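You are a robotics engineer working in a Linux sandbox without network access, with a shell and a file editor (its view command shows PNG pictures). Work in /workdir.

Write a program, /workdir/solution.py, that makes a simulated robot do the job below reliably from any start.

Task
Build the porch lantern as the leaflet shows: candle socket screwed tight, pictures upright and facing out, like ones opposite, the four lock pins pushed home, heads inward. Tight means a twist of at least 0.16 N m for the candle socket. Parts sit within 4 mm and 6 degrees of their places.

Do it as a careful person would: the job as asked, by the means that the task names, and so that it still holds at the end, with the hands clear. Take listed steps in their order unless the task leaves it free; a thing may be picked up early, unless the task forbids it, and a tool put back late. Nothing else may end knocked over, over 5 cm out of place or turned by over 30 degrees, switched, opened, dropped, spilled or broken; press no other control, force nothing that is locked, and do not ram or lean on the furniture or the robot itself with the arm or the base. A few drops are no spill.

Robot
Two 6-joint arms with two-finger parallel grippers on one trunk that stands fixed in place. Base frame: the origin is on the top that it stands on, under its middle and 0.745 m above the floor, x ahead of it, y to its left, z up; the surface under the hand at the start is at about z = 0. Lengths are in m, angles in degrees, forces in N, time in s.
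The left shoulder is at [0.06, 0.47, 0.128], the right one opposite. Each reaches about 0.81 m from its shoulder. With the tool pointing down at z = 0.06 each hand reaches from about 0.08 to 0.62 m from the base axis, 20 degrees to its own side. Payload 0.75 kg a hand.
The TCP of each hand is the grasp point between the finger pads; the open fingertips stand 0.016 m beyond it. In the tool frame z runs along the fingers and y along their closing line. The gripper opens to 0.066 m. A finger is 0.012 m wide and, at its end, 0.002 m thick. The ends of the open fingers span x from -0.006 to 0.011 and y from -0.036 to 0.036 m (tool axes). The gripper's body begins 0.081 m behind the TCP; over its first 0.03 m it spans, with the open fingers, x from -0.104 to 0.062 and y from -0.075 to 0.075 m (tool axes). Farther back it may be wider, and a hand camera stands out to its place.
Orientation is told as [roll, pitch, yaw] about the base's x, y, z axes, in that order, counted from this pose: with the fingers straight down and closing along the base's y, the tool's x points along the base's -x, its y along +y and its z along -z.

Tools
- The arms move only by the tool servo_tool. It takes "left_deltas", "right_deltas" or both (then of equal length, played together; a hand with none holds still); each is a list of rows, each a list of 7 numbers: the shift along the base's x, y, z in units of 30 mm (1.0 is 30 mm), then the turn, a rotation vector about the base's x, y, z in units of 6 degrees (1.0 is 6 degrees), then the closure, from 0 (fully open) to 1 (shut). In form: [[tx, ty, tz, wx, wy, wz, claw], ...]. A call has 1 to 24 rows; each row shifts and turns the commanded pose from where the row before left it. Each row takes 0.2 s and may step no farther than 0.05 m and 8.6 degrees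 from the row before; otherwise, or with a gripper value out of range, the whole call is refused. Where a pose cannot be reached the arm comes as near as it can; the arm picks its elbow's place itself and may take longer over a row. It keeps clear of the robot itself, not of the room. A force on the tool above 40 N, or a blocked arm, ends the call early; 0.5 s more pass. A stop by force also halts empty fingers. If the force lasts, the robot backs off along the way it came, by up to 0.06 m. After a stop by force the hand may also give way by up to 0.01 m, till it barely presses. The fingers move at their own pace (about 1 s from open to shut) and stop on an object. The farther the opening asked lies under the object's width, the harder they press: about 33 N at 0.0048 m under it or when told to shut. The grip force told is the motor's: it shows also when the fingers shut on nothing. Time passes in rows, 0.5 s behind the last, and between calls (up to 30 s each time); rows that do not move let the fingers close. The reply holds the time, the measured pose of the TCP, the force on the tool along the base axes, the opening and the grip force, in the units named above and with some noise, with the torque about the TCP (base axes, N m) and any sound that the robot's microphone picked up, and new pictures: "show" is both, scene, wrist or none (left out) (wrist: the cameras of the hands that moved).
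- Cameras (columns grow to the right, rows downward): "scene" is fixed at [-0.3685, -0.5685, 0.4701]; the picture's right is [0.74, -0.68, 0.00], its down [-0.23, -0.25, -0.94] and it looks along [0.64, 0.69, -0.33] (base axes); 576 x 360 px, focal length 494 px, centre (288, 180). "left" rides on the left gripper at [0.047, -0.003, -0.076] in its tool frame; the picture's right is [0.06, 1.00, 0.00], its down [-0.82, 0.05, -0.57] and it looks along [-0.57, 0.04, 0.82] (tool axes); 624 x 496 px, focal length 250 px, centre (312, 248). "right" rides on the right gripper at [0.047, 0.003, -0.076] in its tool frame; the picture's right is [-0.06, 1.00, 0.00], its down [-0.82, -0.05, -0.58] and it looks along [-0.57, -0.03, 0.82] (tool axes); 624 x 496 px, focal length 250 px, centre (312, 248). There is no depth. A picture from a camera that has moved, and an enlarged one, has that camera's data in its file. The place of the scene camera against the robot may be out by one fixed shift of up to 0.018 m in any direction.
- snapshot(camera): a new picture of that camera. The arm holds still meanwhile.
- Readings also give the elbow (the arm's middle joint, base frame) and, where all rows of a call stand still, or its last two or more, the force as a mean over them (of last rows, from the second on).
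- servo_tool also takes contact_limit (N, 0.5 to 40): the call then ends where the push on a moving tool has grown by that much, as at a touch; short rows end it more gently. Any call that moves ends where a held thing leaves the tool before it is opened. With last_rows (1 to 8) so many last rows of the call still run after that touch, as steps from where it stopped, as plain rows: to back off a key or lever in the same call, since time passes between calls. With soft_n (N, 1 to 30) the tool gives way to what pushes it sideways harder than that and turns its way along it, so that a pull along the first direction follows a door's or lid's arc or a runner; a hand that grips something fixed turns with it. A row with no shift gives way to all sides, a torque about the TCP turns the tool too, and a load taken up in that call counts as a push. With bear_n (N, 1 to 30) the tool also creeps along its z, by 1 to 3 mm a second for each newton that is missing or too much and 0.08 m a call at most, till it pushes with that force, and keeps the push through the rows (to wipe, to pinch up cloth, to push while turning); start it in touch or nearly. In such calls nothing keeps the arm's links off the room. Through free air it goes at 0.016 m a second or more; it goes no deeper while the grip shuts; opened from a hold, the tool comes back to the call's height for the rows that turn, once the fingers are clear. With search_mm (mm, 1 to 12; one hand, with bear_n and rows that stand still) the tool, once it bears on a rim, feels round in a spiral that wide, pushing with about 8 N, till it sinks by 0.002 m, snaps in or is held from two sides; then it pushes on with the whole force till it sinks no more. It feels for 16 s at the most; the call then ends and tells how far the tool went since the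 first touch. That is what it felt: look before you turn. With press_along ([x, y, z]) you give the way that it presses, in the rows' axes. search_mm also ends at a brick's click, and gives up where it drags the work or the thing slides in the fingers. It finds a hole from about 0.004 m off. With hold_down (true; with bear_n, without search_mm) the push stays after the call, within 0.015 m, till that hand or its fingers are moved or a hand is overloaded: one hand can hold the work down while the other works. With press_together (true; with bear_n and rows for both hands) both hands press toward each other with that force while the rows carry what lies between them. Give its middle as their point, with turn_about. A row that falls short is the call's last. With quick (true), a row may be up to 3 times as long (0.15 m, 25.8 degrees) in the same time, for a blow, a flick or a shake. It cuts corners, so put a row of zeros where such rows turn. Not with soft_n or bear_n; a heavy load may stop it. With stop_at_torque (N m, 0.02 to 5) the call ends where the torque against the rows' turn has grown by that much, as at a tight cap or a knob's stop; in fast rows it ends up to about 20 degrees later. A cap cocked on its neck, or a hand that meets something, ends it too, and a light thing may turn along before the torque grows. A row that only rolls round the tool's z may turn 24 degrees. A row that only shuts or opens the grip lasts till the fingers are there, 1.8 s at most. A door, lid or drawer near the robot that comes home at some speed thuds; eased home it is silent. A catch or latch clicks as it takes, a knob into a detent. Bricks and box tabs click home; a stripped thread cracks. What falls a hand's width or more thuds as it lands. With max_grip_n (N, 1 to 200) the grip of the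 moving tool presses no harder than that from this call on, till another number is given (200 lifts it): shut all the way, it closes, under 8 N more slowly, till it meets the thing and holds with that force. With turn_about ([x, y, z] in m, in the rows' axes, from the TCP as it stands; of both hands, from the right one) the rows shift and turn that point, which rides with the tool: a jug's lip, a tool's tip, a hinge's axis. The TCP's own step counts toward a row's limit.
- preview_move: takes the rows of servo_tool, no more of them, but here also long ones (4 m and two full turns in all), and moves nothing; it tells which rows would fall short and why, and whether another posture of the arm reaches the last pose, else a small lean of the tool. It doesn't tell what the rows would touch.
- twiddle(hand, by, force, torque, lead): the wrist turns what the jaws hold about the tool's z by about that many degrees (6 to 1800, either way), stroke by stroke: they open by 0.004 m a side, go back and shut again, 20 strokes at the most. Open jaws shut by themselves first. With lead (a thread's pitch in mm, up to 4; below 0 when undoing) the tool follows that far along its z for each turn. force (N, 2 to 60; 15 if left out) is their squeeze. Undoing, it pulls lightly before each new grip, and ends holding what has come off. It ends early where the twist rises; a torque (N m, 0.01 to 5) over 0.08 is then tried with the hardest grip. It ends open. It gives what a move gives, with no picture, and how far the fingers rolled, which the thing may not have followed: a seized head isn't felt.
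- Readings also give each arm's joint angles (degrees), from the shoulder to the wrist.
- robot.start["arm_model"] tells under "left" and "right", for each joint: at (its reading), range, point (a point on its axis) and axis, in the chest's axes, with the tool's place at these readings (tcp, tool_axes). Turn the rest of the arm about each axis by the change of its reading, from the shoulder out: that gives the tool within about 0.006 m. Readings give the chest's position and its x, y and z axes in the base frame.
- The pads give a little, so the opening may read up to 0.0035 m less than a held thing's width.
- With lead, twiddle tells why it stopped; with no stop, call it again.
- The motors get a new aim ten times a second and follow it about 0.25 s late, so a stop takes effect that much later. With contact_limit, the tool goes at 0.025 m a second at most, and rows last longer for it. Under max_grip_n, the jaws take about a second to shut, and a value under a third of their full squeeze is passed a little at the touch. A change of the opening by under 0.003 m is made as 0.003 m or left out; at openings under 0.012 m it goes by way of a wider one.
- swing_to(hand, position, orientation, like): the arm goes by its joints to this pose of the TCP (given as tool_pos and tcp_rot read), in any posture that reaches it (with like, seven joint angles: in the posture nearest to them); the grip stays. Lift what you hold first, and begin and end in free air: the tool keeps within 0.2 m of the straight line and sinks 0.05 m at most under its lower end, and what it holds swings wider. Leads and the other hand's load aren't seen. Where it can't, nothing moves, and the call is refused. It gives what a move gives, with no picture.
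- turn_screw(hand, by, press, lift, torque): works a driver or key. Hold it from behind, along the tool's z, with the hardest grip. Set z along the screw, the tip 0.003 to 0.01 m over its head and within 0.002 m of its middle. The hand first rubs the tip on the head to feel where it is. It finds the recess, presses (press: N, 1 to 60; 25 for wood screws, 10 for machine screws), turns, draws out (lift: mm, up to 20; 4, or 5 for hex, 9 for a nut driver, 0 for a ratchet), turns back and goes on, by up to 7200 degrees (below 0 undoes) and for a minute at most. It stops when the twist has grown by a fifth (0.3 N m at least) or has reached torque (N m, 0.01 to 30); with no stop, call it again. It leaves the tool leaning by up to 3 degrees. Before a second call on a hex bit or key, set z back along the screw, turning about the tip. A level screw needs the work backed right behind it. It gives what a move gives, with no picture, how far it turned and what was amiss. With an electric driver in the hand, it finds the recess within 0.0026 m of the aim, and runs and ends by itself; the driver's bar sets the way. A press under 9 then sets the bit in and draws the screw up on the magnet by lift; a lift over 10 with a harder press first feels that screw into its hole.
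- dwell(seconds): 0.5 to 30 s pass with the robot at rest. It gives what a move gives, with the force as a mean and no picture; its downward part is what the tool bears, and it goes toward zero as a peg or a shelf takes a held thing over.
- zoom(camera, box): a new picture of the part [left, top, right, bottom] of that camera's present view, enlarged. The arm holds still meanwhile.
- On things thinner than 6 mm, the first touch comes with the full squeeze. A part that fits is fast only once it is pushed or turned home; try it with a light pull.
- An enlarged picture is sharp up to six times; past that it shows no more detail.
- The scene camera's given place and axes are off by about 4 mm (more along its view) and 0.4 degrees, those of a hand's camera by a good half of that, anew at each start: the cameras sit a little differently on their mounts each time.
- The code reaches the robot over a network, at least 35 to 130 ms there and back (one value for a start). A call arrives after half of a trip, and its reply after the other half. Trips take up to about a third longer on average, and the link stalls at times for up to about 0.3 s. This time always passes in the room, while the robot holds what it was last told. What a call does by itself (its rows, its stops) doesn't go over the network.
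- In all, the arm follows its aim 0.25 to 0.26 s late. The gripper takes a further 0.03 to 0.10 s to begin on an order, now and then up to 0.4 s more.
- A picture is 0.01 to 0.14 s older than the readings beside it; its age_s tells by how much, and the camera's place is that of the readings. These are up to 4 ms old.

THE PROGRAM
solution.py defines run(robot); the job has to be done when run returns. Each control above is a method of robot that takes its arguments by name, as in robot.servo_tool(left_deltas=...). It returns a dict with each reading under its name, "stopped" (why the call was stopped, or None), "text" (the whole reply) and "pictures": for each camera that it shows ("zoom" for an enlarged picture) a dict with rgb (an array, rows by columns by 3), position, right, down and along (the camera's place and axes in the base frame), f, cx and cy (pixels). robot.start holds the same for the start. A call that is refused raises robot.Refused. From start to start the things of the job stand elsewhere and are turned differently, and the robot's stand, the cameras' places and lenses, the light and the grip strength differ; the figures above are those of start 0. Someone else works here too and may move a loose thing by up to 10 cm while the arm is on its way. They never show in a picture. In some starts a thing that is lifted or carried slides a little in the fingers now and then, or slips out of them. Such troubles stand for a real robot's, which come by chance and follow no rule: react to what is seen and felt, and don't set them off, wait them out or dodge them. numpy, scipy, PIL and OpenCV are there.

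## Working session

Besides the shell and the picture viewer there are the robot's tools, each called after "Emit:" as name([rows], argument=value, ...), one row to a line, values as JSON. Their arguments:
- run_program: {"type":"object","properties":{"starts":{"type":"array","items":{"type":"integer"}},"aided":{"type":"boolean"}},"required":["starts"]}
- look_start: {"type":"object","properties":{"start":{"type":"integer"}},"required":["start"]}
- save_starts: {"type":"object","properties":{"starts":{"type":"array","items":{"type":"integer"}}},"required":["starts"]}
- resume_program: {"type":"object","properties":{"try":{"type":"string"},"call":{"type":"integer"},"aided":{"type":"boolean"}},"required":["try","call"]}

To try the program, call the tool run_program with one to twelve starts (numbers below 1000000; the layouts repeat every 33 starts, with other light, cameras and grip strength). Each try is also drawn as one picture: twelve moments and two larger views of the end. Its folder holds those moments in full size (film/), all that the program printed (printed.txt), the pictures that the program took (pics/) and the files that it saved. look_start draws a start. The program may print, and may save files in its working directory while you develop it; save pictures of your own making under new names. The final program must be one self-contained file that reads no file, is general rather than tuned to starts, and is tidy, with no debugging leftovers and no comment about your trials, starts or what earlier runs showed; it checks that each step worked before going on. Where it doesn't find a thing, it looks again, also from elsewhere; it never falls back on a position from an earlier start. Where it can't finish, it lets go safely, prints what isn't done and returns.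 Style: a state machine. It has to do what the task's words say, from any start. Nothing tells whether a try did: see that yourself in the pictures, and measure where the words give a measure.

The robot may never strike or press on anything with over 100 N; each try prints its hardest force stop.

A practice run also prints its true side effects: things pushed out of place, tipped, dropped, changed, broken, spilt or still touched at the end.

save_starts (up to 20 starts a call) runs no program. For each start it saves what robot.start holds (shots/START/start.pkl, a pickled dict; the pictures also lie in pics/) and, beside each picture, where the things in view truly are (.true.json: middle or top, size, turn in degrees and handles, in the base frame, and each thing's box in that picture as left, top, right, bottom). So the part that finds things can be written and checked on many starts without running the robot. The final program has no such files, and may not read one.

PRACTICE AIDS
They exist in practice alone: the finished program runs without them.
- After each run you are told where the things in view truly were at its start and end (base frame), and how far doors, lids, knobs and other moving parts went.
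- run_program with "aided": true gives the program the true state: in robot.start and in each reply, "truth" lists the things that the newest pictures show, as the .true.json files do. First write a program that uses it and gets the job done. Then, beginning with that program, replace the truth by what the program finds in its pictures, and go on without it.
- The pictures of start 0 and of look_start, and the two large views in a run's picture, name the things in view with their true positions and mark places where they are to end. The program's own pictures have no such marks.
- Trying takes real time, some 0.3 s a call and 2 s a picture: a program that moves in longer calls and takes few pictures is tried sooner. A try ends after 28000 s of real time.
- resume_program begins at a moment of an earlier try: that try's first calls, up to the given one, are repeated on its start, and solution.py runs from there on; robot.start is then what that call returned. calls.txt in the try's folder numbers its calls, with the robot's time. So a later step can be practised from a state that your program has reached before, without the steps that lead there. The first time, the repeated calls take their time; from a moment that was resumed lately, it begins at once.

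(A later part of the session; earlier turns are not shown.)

Emit:
run_program(starts=[458,446,430,432,433,434,435,438,441,443,448,450])

```text
start 458: the program ran to its end; ended at 2682 s after 1776 calls; force stops 0; side effects: none; picture: runs/042_start458/film.png
truly, at the start (base frame, m): lantern base middle [0.446, 0.048, 0.021], turned -128.0 degrees; battery candle middle [0.221, 0.004, 0.037], turned -156.0 degrees; grooved post middle [0.362, 0.288, 0.105], turned -90.0 degrees; lock pin middle [0.268, 0.313, 0.008], turned 13.0 degrees; grooved post middle [0.427, 0.288, 0.105], turned 0.0 degrees; grooved post middle [0.362, 0.223, 0.105], turned -90.0 degrees; lock pin middle [0.233, 0.137, 0.008], turned -115.0 degrees; grooved post middle [0.427, 0.223, 0.105], turned 0.0 degrees; lock pin middle [0.538, 0.224, 0.008], turned -9.0 degrees; maple panel middle [0.435, -0.189, 0.078], turned -96.0 degrees; pine panel middle [0.471, -0.192, 0.078], turned -96.0 degrees; maple panel middle [0.566, -0.202, 0.078], turned -96.0 degrees; pine panel middle [0.515, -0.197, 0.078], turned -96.0 degrees; lantern frame middle [0.492, 0.431, 0.022], turned -45.0 degrees; candle socket middle [0.297, -0.182, 0.015], turned -121.0 degrees; post holder middle [0.395, 0.255, 0.016], turned -90.0 degrees
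truly, at the end (base frame, m): lantern base middle [0.348, 0.039, 0.021], turned -133.0 degrees; battery candle middle [0.348, 0.039, 0.087], turned -45.0 degrees; grooved post middle [0.432, 0.042, 0.108], turned 137.0 degrees; lock pin middle [0.432, 0.043, 0.194], turned 137.0 degrees; grooved post middle [0.35, -0.046, 0.108], turned 47.0 degrees; lock pin middle [0.344, 0.124, 0.194], turned -133.0 degrees; grooved post middle [0.263, 0.037, 0.108], turned -43.0 degrees; lock pin middle [0.263, 0.037, 0.194], turned -43.0 degrees; grooved post middle [0.344, 0.124, 0.108], turned -133.0 degrees; lock pin middle [0.351, -0.045, 0.194], turned 48.0 degrees; maple panel middle [0.389, 0.083, 0.104], turned 137.0 degrees; pine panel middle [0.303, 0.08, 0.104], turned -133.0 degrees; maple panel middle [0.307, -0.005, 0.104], turned -43.0 degrees; pine panel middle [0.392, -0.002, 0.104], turned 47.0 degrees; lantern frame middle [0.347, 0.04, 0.196], turned 137.0 degrees; candle socket middle [0.348, 0.039, 0.049], turned -79.0 degrees
The lantern is built.
[1776 2682s] END None real 5805 cpu 412

start 446: the program ran to its end; ended at 2416 s after 1585 calls; force stops 0; side effects: none; picture: runs/042_start446/film.png
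truly, at the start (base frame, m): lantern base middle [0.293, 0.053, 0.021], turned -174.0 degrees; battery candle middle [0.384, -0.281, 0.037], turned -44.0 degrees; grooved post middle [0.409, 0.299, 0.105], turned -81.0 degrees; grooved post middle [0.473, 0.309, 0.105], turned 9.0 degrees; grooved post middle [0.419, 0.235, 0.105], turned -81.0 degrees; grooved post middle [0.483, 0.245, 0.105], turned 9.0 degrees; maple panel middle [0.296, -0.153, 0.078], turned -80.0 degrees; pine panel middle [0.332, -0.146, 0.078], turned -80.0 degrees; maple panel middle [0.426, -0.129, 0.078], turned -80.0 degrees; pine panel middle [0.375, -0.138, 0.078], turned -80.0 degrees; lantern frame middle [0.336, 0.457, 0.022], turned 28.0 degrees; candle socket middle [0.186, -0.138, 0.015], turned 91.0 degrees; post holder middle [0.446, 0.272, 0.016], turned -81.0 degrees; panel holder middle [0.357, -0.142, 0.013], turned -80.0 degrees; chute fork middle [0.338, 0.633, 0.02], turned -92.0 degrees; black banded pole middle [0.485, 0.71, 0.114], turned -90.0 degrees
truly, at the end (base frame, m): lantern base middle [0.294, 0.053, 0.021], turned -174.0 degrees; battery candle middle [0.294, 0.053, 0.087], turned -4.0 degrees; grooved post middle [0.359, -0.001, 0.108], turned 96.0 degrees; lock pin middle [0.359, 0.0, 0.194], turned 96.0 degrees; grooved post middle [0.347, 0.119, 0.108], turned -174.0 degrees; lock pin middle [0.24, -0.013, 0.194], turned 6.0 degrees; grooved post middle [0.24, -0.013, 0.108], turned 6.0 degrees; lock pin middle [0.228, 0.106, 0.194], turned -85.0 degrees; grooved post middle [0.228, 0.106, 0.108], turned -85.0 degrees; lock pin middle [0.346, 0.119, 0.194], turned -173.0 degrees; maple panel middle [0.287, 0.113, 0.104], turned -174.0 degrees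; pine panel middle [0.234, 0.046, 0.104], turned -84.0 degrees; maple panel middle [0.299, -0.007, 0.104], turned 6.0 degrees; pine panel middle [0.353, 0.059, 0.104], turned 96.0 degrees; lantern frame middle [0.293, 0.053, 0.196], turned 6.0 degrees; candle socket middle [0.294, 0.053, 0.049], turned 89.0 degrees
The lantern is built.
[1585 2416s] END None real 5526 cpu 412

start 430: the program ran to its end; ended at 2488 s after 1699 calls; force stops 0; side effects: none; picture: runs/042_start430/film.png
truly, at the start (base frame, m): lantern base middle [0.319, 0.095, 0.021], turned 90.0 degrees; battery candle middle [0.152, 0.033, 0.037], turned 161.0 degrees; grooved post middle [0.428, 0.342, 0.105], turned -122.0 degrees; lock pin middle [0.177, 0.243, 0.008], turned 1.0 degrees; grooved post middle [0.484, 0.308, 0.105], turned -32.0 degrees; lock pin middle [0.203, 0.315, 0.008], turned 103.0 degrees; grooved post middle [0.394, 0.286, 0.105], turned -122.0 degrees; lock pin middle [0.331, 0.375, 0.008], turned -100.0 degrees; grooved post middle [0.45, 0.252, 0.105], turned -32.0 degrees; lock pin middle [0.193, 0.42, 0.008], turned 95.0 degrees; maple panel middle [0.264, -0.223, 0.078], turned -60.0 degrees; pine panel middle [0.296, -0.205, 0.078], turned -60.0 degrees; maple panel middle [0.378, -0.157, 0.078], turned -60.0 degrees; pine panel middle [0.334, -0.182, 0.078], turned -60.0 degrees; lantern frame middle [0.512, 0.486, 0.022], turned -87.0 degrees; candle socket middle [0.514, 0.085, 0.015], turned -65.0 degrees
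truly, at the end (base frame, m): lantern base middle [0.32, 0.094, 0.021], turned 90.0 degrees; battery candle middle [0.32, 0.094, 0.087], turned -107.0 degrees; grooved post middle [0.26, 0.034, 0.108], turned 0.0 degrees; lock pin middle [0.26, 0.034, 0.194], turned 0.0 degrees; grooved post middle [0.26, 0.154, 0.108], turned -90.0 degrees; lock pin middle [0.379, 0.154, 0.194], turned -179.0 degrees; grooved post middle [0.38, 0.034, 0.108], turned 90.0 degrees; lock pin middle [0.38, 0.035, 0.194], turned 90.0 degrees; grooved post middle [0.38, 0.154, 0.108], turned -179.0 degrees; lock pin middle [0.259, 0.154, 0.194], turned -90.0 degrees; maple panel middle [0.379, 0.094, 0.104], turned 90.0 degrees; pine panel middle [0.319, 0.154, 0.104], turned -180.0 degrees; maple panel middle [0.259, 0.093, 0.104], turned -90.0 degrees; pine panel middle [0.319, 0.035, 0.104], turned 0.0 degrees; lantern frame middle [0.319, 0.094, 0.196], turned -90.0 degrees; candle socket middle [0.32, 0.094, 0.049], turned 116.0 degrees
insert: the post did not go in
insert: the post did not go in
insert: the panel did not go in
verify: the pin stands 2 mm out
The lantern is built.
[1699 2488s] END None real 5693 cpu 376

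start 432: the program ran to its end; ended at 2825 s after 1830 calls; force stops 0; side effects: none; picture: runs/042_start432/film.png
truly, at the start (base frame, m): lantern base middle [0.454, 0.06, 0.021], turned -40.0 degrees; battery candle middle [0.17, -0.096, 0.037], turned 78.0 degrees; grooved post middle [0.419, 0.368, 0.105], turned -86.0 degrees; lock pin middle [0.253, 0.249, 0.008], turned 77.0 degrees; grooved post middle [0.484, 0.373, 0.105], turned 4.0 degrees; lock pin middle [0.3, 0.126, 0.008], turned -146.0 degrees; grooved post middle [0.424, 0.303, 0.105], turned -86.0 degrees; lock pin middle [0.231, 0.339, 0.008], turned 157.0 degrees; grooved post middle [0.488, 0.308, 0.105], turned 4.0 degrees; maple panel middle [0.354, -0.145, 0.078], turned -108.0 degrees; pine panel middle [0.389, -0.156, 0.078], turned -108.0 degrees; maple panel middle [0.48, -0.185, 0.078], turned -108.0 degrees; pine panel middle [0.431, -0.169, 0.078], turned -108.0 degrees; lantern frame middle [0.407, 0.531, 0.022], turned 137.0 degrees; candle socket middle [0.261, -0.015, 0.015], turned -4.0 degrees; panel holder middle [0.413, -0.164, 0.013], turned -108.0 degrees
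truly, at the end (base frame, m): lantern base middle [0.396, 0.117, 0.021], turned -39.0 degrees; battery candle middle [0.397, 0.116, 0.087], turned -79.0 degrees; grooved post middle [0.481, 0.125, 0.108], turned 140.0 degrees; lock pin middle [0.481, 0.125, 0.194], turned 140.0 degrees; grooved post middle [0.312, 0.109, 0.108], turned -39.0 degrees; lock pin middle [0.405, 0.033, 0.194], turned 51.0 degrees; grooved post middle [0.404, 0.033, 0.108], turned 50.0 degrees; lock pin middle [0.388, 0.201, 0.194], turned -129.0 degrees; grooved post middle [0.388, 0.201, 0.108], turned -129.0 degrees; lock pin middle [0.312, 0.109, 0.194], turned -39.0 degrees; maple panel middle [0.358, 0.071, 0.104], turned -40.0 degrees; pine panel middle [0.349, 0.155, 0.104], turned -129.0 degrees; maple panel middle [0.434, 0.163, 0.104], turned 140.0 degrees; pine panel middle [0.443, 0.079, 0.104], turned 50.0 degrees; lantern frame middle [0.396, 0.118, 0.196], turned -40.0 degrees; candle socket middle [0.396, 0.117, 0.049], turned 118.0 degrees
approach: the pin is not where it was
insert: the candle did not go in
The lantern is built.
[1830 2825s] END None real 6148 cpu 434

start 433: the program ran to its end; ended at 2235 s after 1549 calls; force stops 0; side effects: none; picture: runs/042_start433/film.png
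truly, at the start (base frame, m): lantern base middle [0.315, 0.049, 0.021], turned 171.0 degrees; battery candle middle [0.077, -0.077, 0.037], turned -147.0 degrees; grooved post middle [0.41, 0.33, 0.105], turned -94.0 degrees; lock pin middle [0.184, 0.527, 0.008], turned 65.0 degrees; grooved post middle [0.475, 0.325, 0.105], turned -4.0 degrees; lock pin middle [0.274, 0.472, 0.008], turned -35.0 degrees; grooved post middle [0.405, 0.265, 0.105], turned -94.0 degrees; lock pin middle [0.467, 0.174, 0.008], turned -157.0 degrees; grooved post middle [0.47, 0.26, 0.105], turned -4.0 degrees; lock pin middle [0.157, 0.155, 0.008], turned 87.0 degrees; maple panel middle [0.413, -0.183, 0.078], turned -94.0 degrees; pine panel middle [0.45, -0.186, 0.078], turned -94.0 degrees; maple panel middle [0.545, -0.193, 0.078], turned -94.0 degrees; pine panel middle [0.494, -0.189, 0.078], turned -94.0 degrees; lantern frame middle [0.506, 0.476, 0.022], turned 2.0 degrees; candle socket middle [0.452, 0.059, 0.015], turned -25.0 degrees
truly, at the end (base frame, m): lantern base middle [0.315, 0.049, 0.021], turned 171.0 degrees; battery candle middle [0.315, 0.049, 0.087], turned 175.0 degrees; grooved post middle [0.246, -0.001, 0.108], turned -9.0 degrees; lock pin middle [0.265, 0.117, 0.194], turned -98.0 degrees; grooved post middle [0.383, 0.099, 0.108], turned 171.0 degrees; lock pin middle [0.246, -0.001, 0.194], turned -9.0 degrees; grooved post middle [0.365, -0.02, 0.108], turned 81.0 degrees; lock pin middle [0.382, 0.1, 0.194], turned 171.0 degrees; grooved post middle [0.265, 0.117, 0.108], turned -98.0 degrees; lock pin middle [0.365, -0.019, 0.194], turned 81.0 degrees; maple panel middle [0.324, 0.108, 0.104], turned 171.0 degrees; pine panel middle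 [0.255, 0.057, 0.104], turned -99.0 degrees; maple panel middle [0.305, -0.011, 0.104], turned -9.0 degrees; pine panel middle [0.374, 0.04, 0.104], turned 81.0 degrees; lantern frame middle [0.314, 0.049, 0.196], turned -9.0 degrees; candle socket middle [0.315, 0.049, 0.049], turned 55.0 degrees
approach: the post does not stand as planned
The lantern is built.
[1549 2235s] END None real 5453 cpu 359

start 434: the program ran to its end; ended at 2343 s after 1586 calls; force stops 0; side effects: none; picture: runs/042_start434/film.png
truly, at the start (base frame, m): lantern base middle [0.356, -0.011, 0.021], turned -178.0 degrees; battery candle middle [0.217, 0.061, 0.037], turned 68.0 degrees; grooved post middle [0.301, 0.286, 0.105], turned -78.0 degrees; lock pin middle [0.176, 0.419, 0.008], turned -66.0 degrees; grooved post middle [0.365, 0.3, 0.105], turned 12.0 degrees; lock pin middle [0.186, 0.224, 0.008], turned 107.0 degrees; grooved post middle [0.315, 0.223, 0.105], turned -78.0 degrees; lock pin middle [0.295, 0.122, 0.008], turned -97.0 degrees; grooved post middle [0.379, 0.237, 0.105], turned 12.0 degrees; lock pin middle [0.455, 0.123, 0.008], turned 144.0 degrees; maple panel middle [0.287, -0.243, 0.078], turned -70.0 degrees; pine panel middle [0.322, -0.231, 0.078], turned -70.0 degrees; maple panel middle [0.411, -0.198, 0.078], turned -70.0 degrees; pine panel middle [0.363, -0.216, 0.078], turned -70.0 degrees; lantern frame middle [0.382, 0.457, 0.022], turned -91.0 degrees; candle socket middle [0.178, 0.137, 0.015], turned 78.0 degrees
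truly, at the end (base frame, m): lantern base middle [0.356, -0.011, 0.021], turned -178.0 degrees; battery candle middle [0.356, -0.011, 0.087], turned -140.0 degrees; grooved post middle [0.298, -0.073, 0.108], turned 2.0 degrees; lock pin middle [0.294, 0.047, 0.194], turned -88.0 degrees; grooved post middle [0.418, -0.068, 0.108], turned 93.0 degrees; lock pin middle [0.418, -0.067, 0.194], turned 92.0 degrees; grooved post middle [0.413, 0.052, 0.108], turned -178.0 degrees; lock pin middle [0.413, 0.052, 0.194], turned -178.0 degrees; grooved post middle [0.293, 0.047, 0.108], turned -88.0 degrees; lock pin middle [0.298, -0.073, 0.194], turned 3.0 degrees; maple panel middle [0.415, -0.009, 0.104], turned 93.0 degrees; pine panel middle [0.358, -0.071, 0.104], turned 3.0 degrees; maple panel middle [0.295, -0.013, 0.104], turned -87.0 degrees; pine panel middle [0.353, 0.05, 0.104], turned -178.0 degrees; lantern frame middle [0.356, -0.01, 0.196], turned 92.0 degrees; candle socket middle [0.356, -0.011, 0.049], turned -178.0 degrees
approach: the socket is not where it was
The lantern is built.
[1586 2343s] END None real 5389 cpu 372

start 435: the program ran to its end; ended at 2542 s after 1580 calls; force stops 0; side effects: none; picture: runs/042_start435/film.png
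truly, at the start (base frame, m): lantern base middle [0.338, 0.174, 0.021], turned 97.0 degrees; battery candle middle [0.299, 0.046, 0.037], turned -84.0 degrees; grooved post middle [0.329, 0.383, 0.105], turned -92.0 degrees; lock pin middle [0.206, 0.318, 0.008], turned 70.0 degrees; grooved post middle [0.394, 0.381, 0.105], turned -2.0 degrees; lock pin middle [0.155, 0.147, 0.008], turned 109.0 degrees; grooved post middle [0.328, 0.318, 0.105], turned -92.0 degrees; lock pin middle [0.503, 0.379, 0.008], turned -178.0 degrees; grooved post middle [0.393, 0.316, 0.105], turned -2.0 degrees; lock pin middle [0.149, 0.26, 0.008], turned -61.0 degrees; maple panel middle [0.332, -0.111, 0.078], turned -62.0 degrees; pine panel middle [0.365, -0.094, 0.078], turned -62.0 degrees; maple panel middle [0.449, -0.049, 0.078], turned -62.0 degrees; pine panel middle [0.404, -0.073, 0.078], turned -62.0 degrees; lantern frame middle [0.471, 0.515, 0.022], turned 173.0 degrees; candle socket middle [0.531, -0.065, 0.015], turned -4.0 degrees
truly, at the end (base frame, m): lantern base middle [0.338, 0.173, 0.021], turned 97.0 degrees; battery candle middle [0.339, 0.173, 0.087], turned 17.0 degrees; grooved post middle [0.406, 0.122, 0.108], turned 97.0 degrees; lock pin middle [0.271, 0.225, 0.194], turned -82.0 degrees; grooved post middle [0.39, 0.241, 0.108], turned -172.0 degrees; lock pin middle [0.287, 0.107, 0.194], turned 8.0 degrees; grooved post middle [0.287, 0.106, 0.108], turned 7.0 degrees; lock pin middle [0.389, 0.241, 0.194], turned -172.0 degrees; grooved post middle [0.271, 0.225, 0.108], turned -82.0 degrees; lock pin middle [0.405, 0.123, 0.194], turned 98.0 degrees; maple panel middle [0.398, 0.182, 0.104], turned 98.0 degrees; pine panel middle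 [0.346, 0.114, 0.104], turned 7.0 degrees; maple panel middle [0.279, 0.165, 0.104], turned -82.0 degrees; pine panel middle [0.33, 0.233, 0.104], turned -172.0 degrees; lantern frame middle [0.338, 0.174, 0.196], turned -83.0 degrees; candle socket middle [0.338, 0.173, 0.049], turned 65.0 degrees
The lantern is built.
[1580 2542s] END None real 5521 cpu 373

start 438: the program ran to its end; ended at 2638 s after 1655 calls; force stops 0; side effects: none; picture: runs/042_start438/film.png
truly, at the start (base frame, m): lantern base middle [0.376, 0.126, 0.021], turned -164.0 degrees; battery candle middle [0.079, 0.105, 0.037], turned 56.0 degrees; grooved post middle [0.355, 0.439, 0.105], turned -89.0 degrees; lock pin middle [0.211, 0.399, 0.008], turned -168.0 degrees; grooved post middle [0.42, 0.44, 0.105], turned 1.0 degrees; grooved post middle [0.356, 0.374, 0.105], turned -89.0 degrees; lock pin middle [0.399, 0.292, 0.008], turned -150.0 degrees; grooved post middle [0.421, 0.375, 0.105], turned 1.0 degrees; lock pin middle [0.517, 0.146, 0.008], turned -37.0 degrees; maple panel middle [0.394, -0.101, 0.078], turned -70.0 degrees; pine panel middle [0.429, -0.089, 0.078], turned -70.0 degrees; maple panel middle [0.519, -0.057, 0.078], turned -70.0 degrees; pine panel middle [0.47, -0.074, 0.078], turned -70.0 degrees; lantern frame middle [0.28, 0.585, 0.022], turned 25.0 degrees; candle socket middle [0.301, 0.304, 0.015], turned -56.0 degrees; rim frame middle [0.44, -0.47, 0.013], turned -90.0 degrees
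truly, at the end (base frame, m): lantern base middle [0.376, 0.126, 0.021], turned -164.0 degrees; battery candle middle [0.376, 0.126, 0.087], turned 104.0 degrees; grooved post middle [0.45, 0.085, 0.108], turned 105.0 degrees; lock pin middle [0.302, 0.168, 0.194], turned -74.0 degrees; grooved post middle [0.417, 0.2, 0.108], turned -165.0 degrees; lock pin middle [0.334, 0.053, 0.194], turned 16.0 degrees; grooved post middle [0.334, 0.052, 0.108], turned 16.0 degrees; lock pin middle [0.416, 0.2, 0.194], turned -165.0 degrees; grooved post middle [0.302, 0.168, 0.108], turned -74.0 degrees; lock pin middle [0.449, 0.086, 0.194], turned 106.0 degrees; maple panel middle [0.317, 0.11, 0.104], turned -75.0 degrees; pine panel middle [0.359, 0.184, 0.104], turned -165.0 degrees; maple panel middle [0.433, 0.143, 0.104], turned 105.0 degrees; pine panel middle [0.391, 0.068, 0.104], turned 16.0 degrees; lantern frame middle [0.375, 0.127, 0.196], turned 106.0 degrees; candle socket middle [0.376, 0.126, 0.049], turned -33.0 degrees
The lantern is built.
[1655 2638s] END None real 5998 cpu 466

start 441: the program ran to its end; ended at 2824 s after 1871 calls; force stops 0; side effects: none; picture: runs/042_start441/film.png
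truly, at the start (base frame, m): lantern base middle [0.475, 0.077, 0.021], turned 110.0 degrees; battery candle middle [0.305, 0.051, 0.037], turned 22.0 degrees; grooved post middle [0.374, 0.341, 0.105], turned -58.0 degrees; lock pin middle [0.196, 0.113, 0.008], turned -99.0 degrees; grooved post middle [0.429, 0.376, 0.105], turned 32.0 degrees; lock pin middle [0.27, 0.323, 0.008], turned -42.0 degrees; grooved post middle [0.409, 0.286, 0.105], turned -58.0 degrees; lock pin middle [0.172, 0.315, 0.008], turned -90.0 degrees; grooved post middle [0.464, 0.321, 0.105], turned 32.0 degrees; lock pin middle [0.186, 0.037, 0.008], turned 51.0 degrees; maple panel middle [0.401, -0.117, 0.078], turned -113.0 degrees; pine panel middle [0.434, -0.132, 0.078], turned -113.0 degrees; maple panel middle [0.522, -0.169, 0.078], turned -113.0 degrees; pine panel middle [0.475, -0.149, 0.078], turned -113.0 degrees; lantern frame middle [0.489, 0.53, 0.022], turned -122.0 degrees; candle socket middle [0.259, -0.21, 0.015], turned -105.0 degrees
truly, at the end (base frame, m): lantern base middle [0.381, 0.104, 0.021], turned 109.0 degrees; battery candle middle [0.381, 0.103, 0.087], turned 101.0 degrees; grooved post middle [0.343, 0.027, 0.108], turned 19.0 degrees; lock pin middle [0.417, 0.179, 0.194], turned -161.0 degrees; grooved post middle [0.457, 0.067, 0.108], turned 109.0 degrees; lock pin middle [0.344, 0.027, 0.194], turned 19.0 degrees; grooved post middle [0.418, 0.18, 0.108], turned -161.0 degrees; lock pin middle [0.457, 0.067, 0.194], turned 109.0 degrees; grooved post middle [0.304, 0.141, 0.108], turned -71.0 degrees; lock pin middle [0.305, 0.14, 0.194], turned -71.0 degrees; maple panel middle [0.361, 0.16, 0.104], turned -161.0 degrees; pine panel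 middle [0.323, 0.084, 0.104], turned -71.0 degrees; maple panel middle [0.4, 0.046, 0.104], turned 19.0 degrees; pine panel middle [0.437, 0.124, 0.104], turned 109.0 degrees; lantern frame middle [0.38, 0.103, 0.196], turned 19.0 degrees; candle socket middle [0.381, 0.104, 0.049], turned -92.0 degrees
inspect: a pin has come out again
The lantern is built.
[1871 2824s] END None real 5998 cpu 420

start 443: the program ran to its end; ended at 2569 s after 1752 calls; force stops 0; side effects: none; picture: runs/042_start443/film.png
truly, at the start (base frame, m): lantern base middle [0.383, 0.061, 0.021], turned -89.0 degrees; battery candle middle [0.135, -0.006, 0.037], turned 3.0 degrees; grooved post middle [0.314, 0.266, 0.105], turned -57.0 degrees; lock pin middle [0.221, 0.207, 0.008], turned -13.0 degrees; grooved post middle [0.369, 0.302, 0.105], turned 33.0 degrees; lock pin middle [0.196, 0.15, 0.008], turned 34.0 degrees; grooved post middle [0.35, 0.212, 0.105], turned -57.0 degrees; lock pin middle [0.496, 0.234, 0.008], turned 85.0 degrees; grooved post middle [0.404, 0.248, 0.105], turned 33.0 degrees; lock pin middle [0.224, 0.087, 0.008], turned -92.0 degrees; maple panel middle [0.287, -0.141, 0.078], turned -93.0 degrees; pine panel middle [0.324, -0.143, 0.078], turned -93.0 degrees; maple panel middle [0.419, -0.148, 0.078], turned -93.0 degrees; pine panel middle [0.368, -0.145, 0.078], turned -93.0 degrees; lantern frame middle [0.26, 0.456, 0.022], turned -165.0 degrees; candle socket middle [0.499, -0.071, 0.015], turned -38.0 degrees
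truly, at the end (base frame, m): lantern base middle [0.347, 0.043, 0.021], turned -94.0 degrees; battery candle middle [0.347, 0.043, 0.087], turned 28.0 degrees; grooved post middle [0.283, -0.012, 0.108], turned -4.0 degrees; lock pin middle [0.283, -0.012, 0.194], turned -3.0 degrees; grooved post middle [0.402, -0.021, 0.108], turned 86.0 degrees; lock pin middle [0.292, 0.108, 0.194], turned -95.0 degrees; grooved post middle [0.412, 0.099, 0.108], turned 176.0 degrees; lock pin middle [0.403, -0.02, 0.194], turned 84.0 degrees; grooved post middle [0.292, 0.108, 0.108], turned -95.0 degrees; lock pin middle [0.411, 0.099, 0.194], turned 176.0 degrees; maple panel middle [0.407, 0.039, 0.104], turned 86.0 degrees; pine panel middle [0.342, -0.017, 0.104], turned -4.0 degrees; maple panel middle [0.287, 0.047, 0.104], turned -94.0 degrees; pine panel middle [0.351, 0.103, 0.104], turned 176.0 degrees; lantern frame middle [0.347, 0.044, 0.196], turned -94.0 degrees; candle socket middle [0.347, 0.043, 0.049], turned 22.0 degrees
The lantern is built.
[1752 2569s] END None real 5759 cpu 418

start 448: the program ran to its end; ended at 2477 s after 1669 calls; force stops 0; side effects: none; picture: runs/042_start448/film.png
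truly, at the start (base frame, m): lantern base middle [0.423, 0.223, 0.021], turned -117.0 degrees; grooved post middle [0.376, 0.449, 0.105], turned -89.0 degrees; lock pin middle [0.168, 0.574, 0.008], turned 41.0 degrees; grooved post middle [0.441, 0.45, 0.105], turned 1.0 degrees; lock pin middle [0.294, 0.653, 0.008], turned 6.0 degrees; grooved post middle [0.377, 0.384, 0.105], turned -89.0 degrees; grooved post middle [0.442, 0.385, 0.105], turned 1.0 degrees; lock pin middle [0.246, 0.524, 0.008], turned -126.0 degrees; maple panel middle [0.341, -0.002, 0.078], turned -76.0 degrees; pine panel middle [0.377, 0.007, 0.078], turned -76.0 degrees; maple panel middle [0.469, 0.03, 0.078], turned -76.0 degrees; pine panel middle [0.419, 0.017, 0.078], turned -76.0 degrees; lantern frame middle [0.489, 0.603, 0.022], turned 166.0 degrees; candle socket middle [0.478, -0.132, 0.015], turned 15.0 degrees; rim frame middle [0.44, -0.47, 0.013], turned -90.0 degrees; fire grate middle [0.28, -0.47, 0.011], turned -90.0 degrees
truly, at the end (base frame, m): lantern base middle [0.424, 0.222, 0.021], turned -117.0 degrees; battery candle middle [0.425, 0.222, 0.087], turned -141.0 degrees; grooved post middle [0.451, 0.142, 0.108], turned 63.0 degrees; lock pin middle [0.398, 0.304, 0.194], turned -117.0 degrees; grooved post middle [0.344, 0.196, 0.108], turned -27.0 degrees; lock pin middle [0.451, 0.143, 0.194], turned 64.0 degrees; grooved post middle [0.505, 0.249, 0.108], turned 153.0 degrees; lock pin middle [0.344, 0.196, 0.194], turned -27.0 degrees; grooved post middle [0.398, 0.303, 0.108], turned -117.0 degrees; lock pin middle [0.504, 0.25, 0.194], turned 153.0 degrees; maple panel middle [0.37, 0.25, 0.104], turned -117.0 degrees; pine panel middle [0.397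, 0.169, 0.104], turned -27.0 degrees; maple panel middle [0.478, 0.196, 0.104], turned 63.0 degrees; pine panel middle [0.451, 0.276, 0.104], turned 153.0 degrees; lantern frame middle [0.424, 0.223, 0.196], turned 63.0 degrees; candle socket middle [0.424, 0.222, 0.049], turned -119.0 degrees
The lantern is built.
[1669 2477s] END None real 5763 cpu 353

start 450: the program ran to its end; ended at 2337 s after 1599 calls; force stops 0; side effects: none; picture: runs/042_start450/film.png
truly, at the start (base frame, m): lantern base middle [0.411, 0.044, 0.021], turned -139.0 degrees; battery candle middle [0.51, -0.108, 0.037], turned 14.0 degrees; grooved post middle [0.247, 0.31, 0.105], turned -108.0 degrees; grooved post middle [0.309, 0.29, 0.105], turned -18.0 degrees; lock pin middle [0.44, 0.226, 0.008], turned 36.0 degrees; grooved post middle [0.227, 0.248, 0.105], turned -108.0 degrees; lock pin middle [0.156, 0.187, 0.008], turned 87.0 degrees; grooved post middle [0.289, 0.228, 0.105], turned -18.0 degrees; lock pin middle [0.19, -0.078, 0.008], turned 29.0 degrees; maple panel middle [0.304, -0.181, 0.078], turned -76.0 degrees; pine panel middle [0.34, -0.172, 0.078], turned -76.0 degrees; maple panel middle [0.432, -0.15, 0.078], turned -76.0 degrees; pine panel middle [0.382, -0.162, 0.078], turned -76.0 degrees; lantern frame middle [0.302, 0.437, 0.022], turned -1.0 degrees; candle socket middle [0.166, 0.076, 0.015], turned -52.0 degrees; panel holder middle [0.364, -0.166, 0.013], turned -76.0 degrees
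truly, at the end (base frame, m): lantern base middle [0.371, 0.073, 0.021], turned -138.0 degrees; battery candle middle [0.371, 0.074, 0.087], turned -33.0 degrees; grooved post middle [0.456, 0.069, 0.108], turned 132.0 degrees; lock pin middle [0.376, 0.158, 0.194], turned -139.0 degrees; grooved post middle [0.286, 0.078, 0.108], turned -48.0 degrees; lock pin middle [0.456, 0.069, 0.194], turned 132.0 degrees; grooved post middle [0.367, -0.011, 0.108], turned 42.0 degrees; lock pin middle [0.367, -0.011, 0.194], turned 42.0 degrees; grooved post middle [0.376, 0.158, 0.108], turned -139.0 degrees; lock pin middle [0.287, 0.078, 0.194], turned -48.0 degrees; maple panel middle [0.411, 0.029, 0.104], turned 42.0 degrees; pine panel middle [0.326, 0.034, 0.104], turned -48.0 degrees; maple panel middle [0.33, 0.118, 0.104], turned -138.0 degrees; pine panel middle [0.416, 0.114, 0.104], turned 132.0 degrees; lantern frame middle [0.371, 0.074, 0.196], turned 42.0 degrees; candle socket middle [0.371, 0.073, 0.049], turned 55.0 degrees
verify: the pin stands 7 mm out
The lantern is built.
[1599 2337s] END None real 5397 cpu 353
```

View /workdir/runs/042_start441/film.png

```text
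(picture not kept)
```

```bash
cd /workdir; for r in runs/042_start*; do echo "== $r"; grep -h "FAILED\|STOPPED\|robot's body" $r/log.txt | grep -v "torque" | cut -c1-200; grep -h " twist" $r/log.txt | tail -2 | cut -c1-60; done; tail -60 runs/042_start441/log.txt | grep -v doubt | cut -c1-260
```

```text
== runs/042_start430
[536 p89 893s] FAILED insert the post did not go in
[559 p92 917s] FAILED insert the post did not go in
[1048 p168 1588s] FAILED insert the panel did not go in
[1390 p224 2014s] FAILED verify the pin stands 2 mm out
[344 p62 592s]  twist 0.286 j6 -40.2
[348 p62 596s]  twist 0.302 j6 -38.6
== runs/042_start432
[170 p72 343s] FAILED approach the pin is not where it was
[487 p104 845s] FAILED insert the candle did not go in
[429 p96 752s]  twist 0.281 j6 13.3
[433 p96 757s]  twist 0.307 j6 15.1
== runs/042_start433
[548 p96 856s] FAILED approach the post does not stand as planned
[295 p59 485s]  twist 0.152 j6 48.1
[299 p59 488s]  twist 0.325 j6 49.6
== runs/042_start434
[117 p46 259s] FAILED approach the socket is not where it was
[257 p62 488s]  twist 0.286 j6 49.6
[261 p62 492s]  twist 0.327 j6 51.7
== runs/042_start435
[351 p80 714s]  twist 0.232 j6 40.3
[355 p80 718s]  twist 0.365 j6 41.2
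== runs/042_start438
[353 p72 604s]  twist 0.263 j6 -147.0
[357 p72 609s]  twist 0.360 j6 -145.7
== runs/042_start441
[1836 p317 2765s] FAILED inspect a pin has come out again
[485 p102 806s]  twist 0.290 j6 117.6
[489 p102 810s]  twist 0.312 j6 119.8
== runs/042_start443
[262 p69 461s] STOPPED servo_tool stopped in row 2 (left hand): the arm was blocked; the commanded pose is now the measured one
[475 p88 774s]  twist -0.026 j6 112.7
[479 p88 778s]  twist 0.316 j6 113.0
== runs/042_start446
[319 p62 559s]  twist 0.287 j6 102.5
[323 p62 563s]  twist 0.314 j6 104.5
== runs/042_start448
[390 p81 692s]  twist 0.221 j6 -47.4
[394 p81 695s]  twist 0.310 j6 -46.4
== runs/042_start450
[1312 p214 1956s] FAILED verify the pin stands 7 mm out
[360 p62 627s]  twist 0.277 j6 7.9
[364 p62 631s]  twist 0.363 j6 9.8
== runs/042_start458
[452 p83 773s]  twist 0.288 j6 98.7
[456 p83 777s]  twist 0.619 j6 98.8
[1800 p312 2711s]  mv l 1 C at [315.6 109.  207.9] miss [ 0.4 -0.2 -0.1] [-0.1 -0.1 -0.1] F [4.1, -5.3, 2.9] Mz 0.01 w 11.1 eq [0.0, -0.0, 0.0, 0.1, -0.2, 0.1] sag [0.0, 1.0, 0.3, 0.0, 0.1, -0.0]
[1801 p312 2712s]  grip l 20.0 -> 20.0 0.0 shift [-0.4  0.6 -0. ]
[1807 p312 2718s]  adv l left -0.8 (lat|left|F) 1.7|22.7|5 0.7|15.5|5 0.3|13.1|6 0.4|7.6|6 0.8|1.7|6 0.8|-0.8|4 rot [ 0.3  0.3 -0.1] w 20.0
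[1807 p312 2718s] == verify real 5877 cpu 404
[1808 p313 2718s] o313 left z2.2 Gbase 637 0.77 s1.0 0.7|base 123 0.96 s0.8 0.5|pin0 64 0.89 s0.6 0.6|frame 207 0.89 s0.6 0.1|post1 62 0.93 s0.9 0.2|candle 31 0.73 s0.5 0.1|socket 15 0.61 s0.3 0.0
[1808 p313 2718s] SEATED pin0 [-13.4  -0.2   0.1   0.3  -0.1  -0. ] dd 0.54 fast False base [383.4  97.7] 18.6
[1808 p313 2718s] == choose real 5879 cpu 405
[1808 p313 2718s] == approach real 5880 cpu 406
[1808 p313 2718s] MOVE pin0 left grip lean0 [ 6.  2. 24.] -> [309. 130. 186.] short0
[1809 p313 2722s]  grip l 53.2 -> 53.0 0.0 shift [-0.4 -0.   1.6]
[1811 p313 2728s]  mv l 9  at [308.8 120.7 281.7] miss [-0.6 -1.1  0.7] [-0.  -0.  -0.1] F [-8.0, 11.0, -8.5] Mz -0.03 w 53.0 eq [-0.1, 0.1, -0.3, -0.0, 0.2, -0.0] sag [-0.1, 1.0, 0.2, 0.0, 0.2, -0.0]
[1812 p314 2728s] o314 left z3.3 Gbase 444 0.78 s1.1 0.4|pin0 77 0.73 s0.9 0.5|frame 246 0.92 s0.6 0.1|post1 47 0.83 s0.7 0.2
[1814 p314 2731s]  mv l 5  at [310.2 121.9 234.1] miss [ 0.8  0.5 -1.6] [0.2 0.2 0.1] F [9.1, -12.8, 4.7] Mz -0.03 w 53.0 eq [0.1, 0.2, 0.0, -0.1, 0.1, 0.0] sag [0.0, 1.1, 0.2, 0.0, 0.2, -0.0]
[1815 p315 2731s] o315 left z2.6 Gbase 392 0.74 s2.2 0.2|pin0 83 0.73 s0.6 0.2|frame 207 0.83 s0.6 0.1|post1 52 0.74 s0.8 0.2
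[1815 p315 2731s] == pinch real 5893 cpu 408
[1823 p315 2741s]  adv l left -0.4 (lat|left|F) 0.8|19.7|6 1.1|15.9|6 0.9|12.5|5 1.2|9.3|0 1.8|5.8|4 0.9|3.6|5 0.5|1.6|5 0.5|-0.4|4 rot [-0.1 -0.1  0.2] w 53.0
[1824 p315 2742s]  grip l 41.2 -> 41.0 0.1 shift [ 0.7  0.6 -1. ]
[1826 p315 2751s]  grip l 0.0 -> 25.2 19.8 shift [-0.2  0.5 -0. ]
[1827 p315 2752s]  grip l 39.2 -> 39.0 0.1 shift [ 0.  -0.6  0.4]
[1831 p315 2756s]  adv l left 0.3 (lat|left|F) 2.9|24.3|6 1.1|14.7|6 0.4|8.0|7 0.7|0.3|7 rot [-0.2 -0.3 -0.1] w 39.3
[1831 p315 2756s] == verify real 5925 cpu 409
[1832 p316 2756s] o316 left z2.5 Gbase 363 0.45 s2.5 BAD 0.6|pin0 72 0.75 s0.8 0.4|frame 163 0.76 s3.3 1.0|post1 53 0.69 s1.2 0.2
[1832 p316 2756s] SEATED pin0 [-0.7 -0.2  0.   0.4 -1.  -0.3] dd 0.26 fast True base [383.1  97.6] 18.6
[1832 p316 2756s] == choose real 5928 cpu 410
[1832 p316 2756s] == inspect real 5928 cpu 410
[1833 p316 2759s]  grip l 66.0 -> 66.0 0.1 shift [-1.2  1.5  1.6]
[1835 p316 2765s]  mv l 9  at [325.8 171.  411.1] miss [-1.6 -0.2  0. ] [ 0.3  0.  -0.2] F [-0.5, -0.5, -7.6] Mz 0.04 w 66.0 eq [-0.3, -0.0, -0.0, 0.2, 0.3, 0.0] sag [-0.1, 1.1, 0.1, 0.1, 0.3, -0.0]
[1836 p317 2765s] o317 left z2.9 Gbase 1034 0.62 s2.9 0.5|frame 556 0.89 s0.9 0.6|pin0 53 0.68 s0.8 0.4|pin1 49 0.87 s0.4 0.4|pin2 30 0.88 s1.9 2.3|pin3 44 0.82 s0.9 0.7|panelholder 75 0.53 s2.3 1.4|post0 35 0.79 s1.4 0.3|post1 43 0.78 s2.9 0.5|post2 38 0.88 s
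[1836 p317 2765s] FAILED inspect a pin has come out again
[1836 p317 2765s] == recover real 5936 cpu 413
[1838 p317 2769s] == choose real 5938 cpu 413
[1838 p317 2769s] == approach real 5939 cpu 413
[1838 p317 2769s] MOVE pin2 left grip lean40 [ 1. -5. 26.] -> [457.  65. 186.] short0
[1839 p317 2771s]  grip l 43.8 -> 43.9 0.0 shift [ 0.3 -0.3  0.2]
[1841 p317 2776s]  mv l 16  at [408.5  51.6 266.8] miss [-1.1  0.   0.2] [-0.   0.3 -0.5] F [-8.6, 18.2, -8.6] Mz -0.16 w 43.9 eq [-0.0, -0.5, 0.7, -0.3, -0.4, 0.3] sag [-0.1, 0.9, 0.4, -0.1, 0.1, 0.1]
[1842 p318 2776s] o318 left z3.2 Gbase 433 0.53 s1.4 0.6|pin2 101 0.79 s1.6 0.6|frame 227 0.77 s1.8 0.5|post2 62 0.88 s0.8 0.2
[1844 p318 2780s]  mv l 5  at [439.7  61.8 225.4] miss [ 3.8  0.4 -6. ] [0.5 0.3 0.3] F [10.3, -20.5, 5.3] Mz 0.16 w 43.9 eq [0.4, 1.0, -0.6, -0.1, 0.1, 0.2] sag [0.1, 1.2, 0.2, -0.1, 0.2, 0.2]
[1845 p318 2781s]  mv l 1  at [436.1  59.3 226.1] miss [ 0.2 -2.1 -5.3] [ 0.4  0.2 -0.2] F [10.4, -21.6, 5.0] Mz 0.14 w 43.9 eq [-0.1, 0.6, -0.1, -0.0, -0.2, 0.0] sag [0.0, 1.2, 0.1, -0.1, 0.1, 0.2]
[1846 p319 2781s] o319 left z2.5 Gbase 432 0.70 s1.1 0.4|pin2 96 0.78 s1.0 0.3|frame 237 0.79 s1.1 0.2|post2 60 0.92 s0.5 0.1
[1846 p319 2781s] == pinch real 5952 cpu 415
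[1854 p319 2790s]  adv l left 1.0 (lat|left|F) 2.5|18.9|1 0.7|16.1|1 1.8|14.7|1 2.0|9.3|2 0.6|6.2|2 1.0|3.4|1 0.4|1.3|2 0.9|1.0|2 rot [-0.4 -0.1 -0. ] w 43.9
[1855 p319 2792s]  grip l 31.8 -> 32.0 0.1 shift [ 0.3  0.4 -4. ]
[1857 p319 2799s]  grip l 0.0 -> 25.0 19.8 shift [0.2 0.2 0.7]
[1858 p319 2800s]  grip l 39.0 -> 38.9 0.0 shift [-0.1  0.5  0.8]
[1863 p319 2806s]  adv l left 0.9 (lat|left|F) 0.0|20.2|3 1.5|13.2|3 1.6|9.2|4 2.0|5.3|4 0.2|0.9|4 rot [0.4 0.2 0.1] w 38.9
[1863 p319 2806s] == verify real 5979 cpu 416
[1864 p320 2806s] o320 left z2.4 Gbase 421 0.57 s2.1 0.7|Gbase 422 0.63 s0.7 0.9|Gbase 421 0.64 s0.4 0.9 JUMP|pin2 74 0.80 s0.9 0.5|frame 226 0.87 s0.9 0.2|post2 37 0.84 s1.2 0.3
[1864 p320 2806s] SEATED pin2 [-0.4 -0.2  0.1  1.  -0.8 -0.8] dd 0.23 fast True base [382.9  97.6] 18.9
[1864 p320 2806s] == choose real 5982 cpu 417
[1864 p320 2806s] == inspect real 5982 cpu 417
[1866 p320 2813s]  mv l 14  at [312.2 165.6 422.6] miss [-1.2  1.2 -0.7] [0.2 0.1 0.5] F [4.3, -6.6, 4.8] Mz 0.06 w 38.9 eq [-0.2, -0.3, 0.5, 0.3, 0.0, -0.6] sag [-0.1, 1.0, 0.4, 0.0, 0.1, -0.0]
[1867 p320 2815s]  grip l 66.0 -> 65.9 0.1 shift [0.1 0.4 0.1]
[1868 p321 2815s] o321 left z3.0 Gbase 1007 0.70 s1.8 0.6|frame 520 0.90 s1.4 0.5|pin0 52 0.84 s0.8 0.6|pin1 47 0.85 s0.2 0.4|pin2 34 0.83 s0.5 0.4|pin3 46 0.85 s0.6 0.5|panelholder 72 0.49 s1.9 1.3|panelholder 70 0.58 s1.5 2.1|panelholder 70 0.59 s0.5 2.2 JUM
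[1868 p321 2815s] == finish real 5992 cpu 420
[1870 p321 2823s]  mv l 22  at [265.9 367.8 353.2] miss [-3.8  2.6  4.3] [-0.6 -1.1 -0. ] F [2.3, -2.0, 7.4] Mz 0.01 w 65.9 eq [0.6, -1.2, 0.1, -0.4, -0.1, 0.5] sag [0.2, 0.7, 0.5, -0.2, 0.1, 0.2]
[1871 p321 2824s]  mv l 1  at [267.5 366.1 350.7] miss [-2.2  0.9  1.8] [-0.3 -0.5 -0. ] F [-2.0, 2.5, -3.5] Mz -0.07 w 65.9 eq [0.1, -0.7, 0.2, -0.2, -0.1, 0.1] sag [0.3, 0.4, 0.5, -0.3, 0.0, 0.3]
[1871 p321 2824s] left off [ 0.53  0.08  0.55 -2.6  -1.28 -1.89] sh [ 2.  -0.9  1.7 -0.2 -0.2 -0. ] cam [ 2.6  2.7 -4.1  0.2 -0.1  0. ]
[1871 p321 2824s] right off [ 0.16  0.35 -0.45 -1.22 -2.07 -0.51] sh [-10.1  -4.5   1.3  -0.1  -0.1  -0. ] cam [-0.  -1.2 -0.2 -0.2  0.1  0.1]
[1871 p321 2824s] base [383  98  21] 19; frame [383  98 196] -161; socket [383  98  49] 19; candle [383  97  86] 79; postholder [423 323  15] 32; panelholder [ 460 -148   13] 66; leaflet [689  98 132] 0; post0 [421 174 109] -161; post1 [307 135 109] -71; post2
[1871 p321 2824s] END None real 5998 cpu 420
```

```bash
cd /workdir; for r in runs/042_start* runs/040_start*; do echo -n "${r#runs/}: "; grep -h " twist\|== screw\|STOPPED" $r/log.txt | awk '/== screw/{printf "| "} /STOPPED/{printf "S "} / twist/{printf "%s@%s ", $5,$7}' | tail -c 330; echo; done; awk -F'[][ ]' '$2>=255 && $2<=275 || $2>=455 && $2<=486' runs/042_start443/log.txt | cut -c1-250
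```

```text
042_start430: | | | | | S 0.081@-49.2 0.197@-47.9 0.179@-46.1 0.202@-44.0 0.228@-42.3 0.286@-40.2 0.302@-38.6 
042_start432: | | | | S 0.134@8.2 0.271@9.6 0.254@11.3 0.281@13.3 0.307@15.1 
042_start433: | | | | S 0.139@30.7 0.262@31.3 0.275@33.4 0.274@35.7 0.274@37.7 0.214@40.0 0.204@42.0 0.154@44.7 0.042@47.1 0.152@48.1 0.325@49.6 
042_start434: | | | | S 0.090@48.8 0.286@49.6 0.327@51.7 
042_start435: | | | | S 0.232@40.3 0.365@41.2 
042_start438: | | | | | S 0.065@-151.9 0.241@-150.8 0.273@-149.0 0.263@-147.0 0.360@-145.7 
042_start441: | | | | S 0.085@112.8 0.253@113.6 0.280@115.6 0.290@117.6 0.312@119.8 
042_start443: S | | | | S -0.026@112.7 0.316@113.0 
042_start446: | | | | S 0.084@101.6 0.287@102.5 0.314@104.5 
042_start448: | | | | | S 0.119@-55.4 0.190@-53.8 0.268@-51.9 0.242@-49.8 0.221@-47.4 0.310@-46.4 
042_start450: | | | | S 0.096@5.0 0.277@6.2 0.277@7.9 0.363@9.8 
042_start458: | | | | S 0.288@98.7 0.619@98.8 
040_start396: | | | | | S 0.148@-91.9 0.264@-90.6 0.271@-88.8 0.394@-87.2 S 
040_start398: | | | | S 0.170@103.4 0.432@104.0 
040_start403: | | | | S 0.120@31.5 0.227@32.5 0.301@34.2 
040_start409: | | | | S -0.071@77.1 0.241@77.3 0.264@79.2 0.293@80.9 
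040_start412: | | | | S 0.033@46.4 0.216@47.5 0.253@49.5 0.237@51.4 0.207@53.5 0.254@55.8 0.314@57.4 
040_start413: | | | | | | | | | S 0.211@-17.4 0.220@-15.7 0.229@-13.8 0.262@-12.0 0.257@-10.0 0.310@-8.0 
040_start414: | | | | S 0.139@34.3 0.232@35.4 0.236@37.2 0.287@39.5 0.304@41.5 
040_start416: | | | | S 0.140@19.8 0.237@21.0 0.253@22.9 0.287@24.7 0.295@26.6 
040_start422: | | | | | S -0.033@-128.9 0.141@-127.4 0.150@-125.5 0.281@-123.8 0.303@-122.2 S 
040_start424: | | | | S 0.145@66.8 0.253@68.7 0.310@70.3 
040_start425: | | | | | S 0.131@-92.5 0.198@-91.0 0.237@-88.9 0.249@-87.0 0.273@-85.4 0.333@-83.7 S 
040_start426: | | | | S 0.206@-20.8 0.291@-19.3 
[262 p69 461s] STOPPED servo_tool stopped in row 2 (left hand): the arm was blocked; the commanded pose is now the measured one
[262 p69 461s]  adv l left 8.1 (lat|left|F) 0.2|104.9|2 0.1|104.9|13 2.2|103.2|15 4.6|100.5|4 4.8|100.4|13 4.8|100.6|15 3.3|94.7|2 3.2|94.6|5 2.9|93.7|11 2.7|93.8|16 0.7|88.0|11 0.9|88.0|18 1.2|84.3|18 0.7|78.2|16 1.8|70.5|10 2.5|67.8|18 1.4|63.4|17 
[262 p69 461s] == release real 990 cpu 86
[263 p69 462s]  mv l 1 C at [351.5  43.3  49.4] miss [0. 0. 0.] [-0.1 -0.   0. ] F [8.4, -11.4, 4.4] Mz -0.03 w 7.0 eq [0.0, -0.1, 0.1, -0.1, -0.1, 0.0] sag [-0.0, 0.9, 1.0, 0.1, -0.3, -0.0]
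[264 p69 464s]  grip l 16.0 -> 16.3 0.1 shift [0.5 0.4 0.3]
[270 p69 469s]  adv l left 0.9 (lat|left|F) 2.3|24.0|4 1.5|21.5|5 1.0|19.2|5 0.9|13.3|7 1.3|4.5|0 0.5|0.9|6 rot [-0.  -0.1  0.1] w 16.3
[270 p69 469s] == verify real 1002 cpu 86
[271 p70 469s] o070 left z1.0 Gpostholder 114 0.72 s0.9 0.4|base 101 0.81 s0.9 2.4|post0 63 0.73 s0.5 0.1|post3 15 0.98 s0.2 0.1|postholder 25 0.59 s0.3 0.1
[271 p70 469s] == choose real 1006 cpu 87
[271 p70 469s] PLAN 1.9 socket right grip165 lean0 [ 0.  0. 33.] -> [120. -80.   0.] short0 3s
[271 p70 469s] == approach real 1010 cpu 90
[271 p70 469s] MOVE socket right grip165 lean0 [ 0.  0. 33.] -> [120. -80.   0.] short0
[274 p70 483s]  mv l 33  at [266.5 369.7 357.1] miss [-4.6  1.   7. ] [-0.6 -0.6 -0.1] F [3.9, -0.7, 6.7] Mz -0.02 w 16.3 eq [-0.1, -0.8, -0.8, -0.2, 0.8, -0.1] sag [-0.0, 0.6, 0.7, 0.0, 0.0, -0.1]
[275 p70 484s]  mv l 1  at [271.2 370.4 351.8] miss [0.2 1.8 1.8] [ 0.1 -0.3 -0. ] F [-1.8, -1.4, 2.4] Mz 0.04 w 16.3 eq [0.5, -0.1, -0.2, -0.1, 0.1, 0.6] sag [0.2, 0.5, 0.6, 0.0, 0.1, 0.2]
[463 p88 749s]  adv l left -1.9 (lat|left|F) 1.2|31.4|-3 1.0|31.5|0 0.8|31.4|2 0.7|28.6|0 0.6|26.4|5 0.3|23.1|5 0.1|19.5|5 0.2|16.4|4 1.1|9.4|-1 1.1|6.9|2 1.4|4.9|4 1.5|2.3|5 0.2|-1.9|4 rot [-0.  -0.1 -0. ] w 55.7
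[464 p88 751s]  grip l 0.0 -> 40.3 32.7 shift [ 0.1  0.3 -1.5]
[464 p88 751s] == screw real 1507 cpu 108
[465 p88 752s]  mv l 1 C at [351.5  41.7  64.9] miss [0.  0.1 0. ] [-0.   0.   0.7] F [5.7, -8.5, 1.6] Mz -0.08 w 40.3 eq [0.0, -0.0, 0.0, -0.0, -0.0, -0.7] sag [0.1, 1.2, 0.3, 0.1, 0.1, 0.2]
[469 p88 768s] STOPPED servo_tool stopped in row 8 (left hand): the torque grew by the amount asked; the commanded pose is now the measured one
[470 p88 770s]  mv l 1 C at [351.7  42.4  63.5] miss [0. 0. 0.] [-0.   0.   0.1] F [-2.5, 6.0, -2.1] Mz -0.28 w 40.3 eq [0.0, 0.0, -0.0, -0.0, 0.0, -0.1] sag [0.1, 1.2, 0.3, 0.1, 0.1, 0.2]
[475 p88 774s]  twist -0.026 j6 112.7
[479 p88 778s]  twist 0.316 j6 113.0
[479 p88 778s] == release real 1575 cpu 108
[480 p88 779s]  mv l 1 C at [351.7  42.5  63.3] miss [ 0.1  0.1 -0.1] [-0.1 -0.1  0.2] F [8.8, -13.3, 6.3] Mz -0.25 w 40.3 eq [-0.0, -0.1, 0.2, 0.1, -0.2, -0.2] sag [0.1, 1.2, 0.3, 0.1, 0.1, 0.2]
[481 p88 781s]  grip l 50.0 -> 50.6 0.0 shift [0.  0.1 0. ]
```

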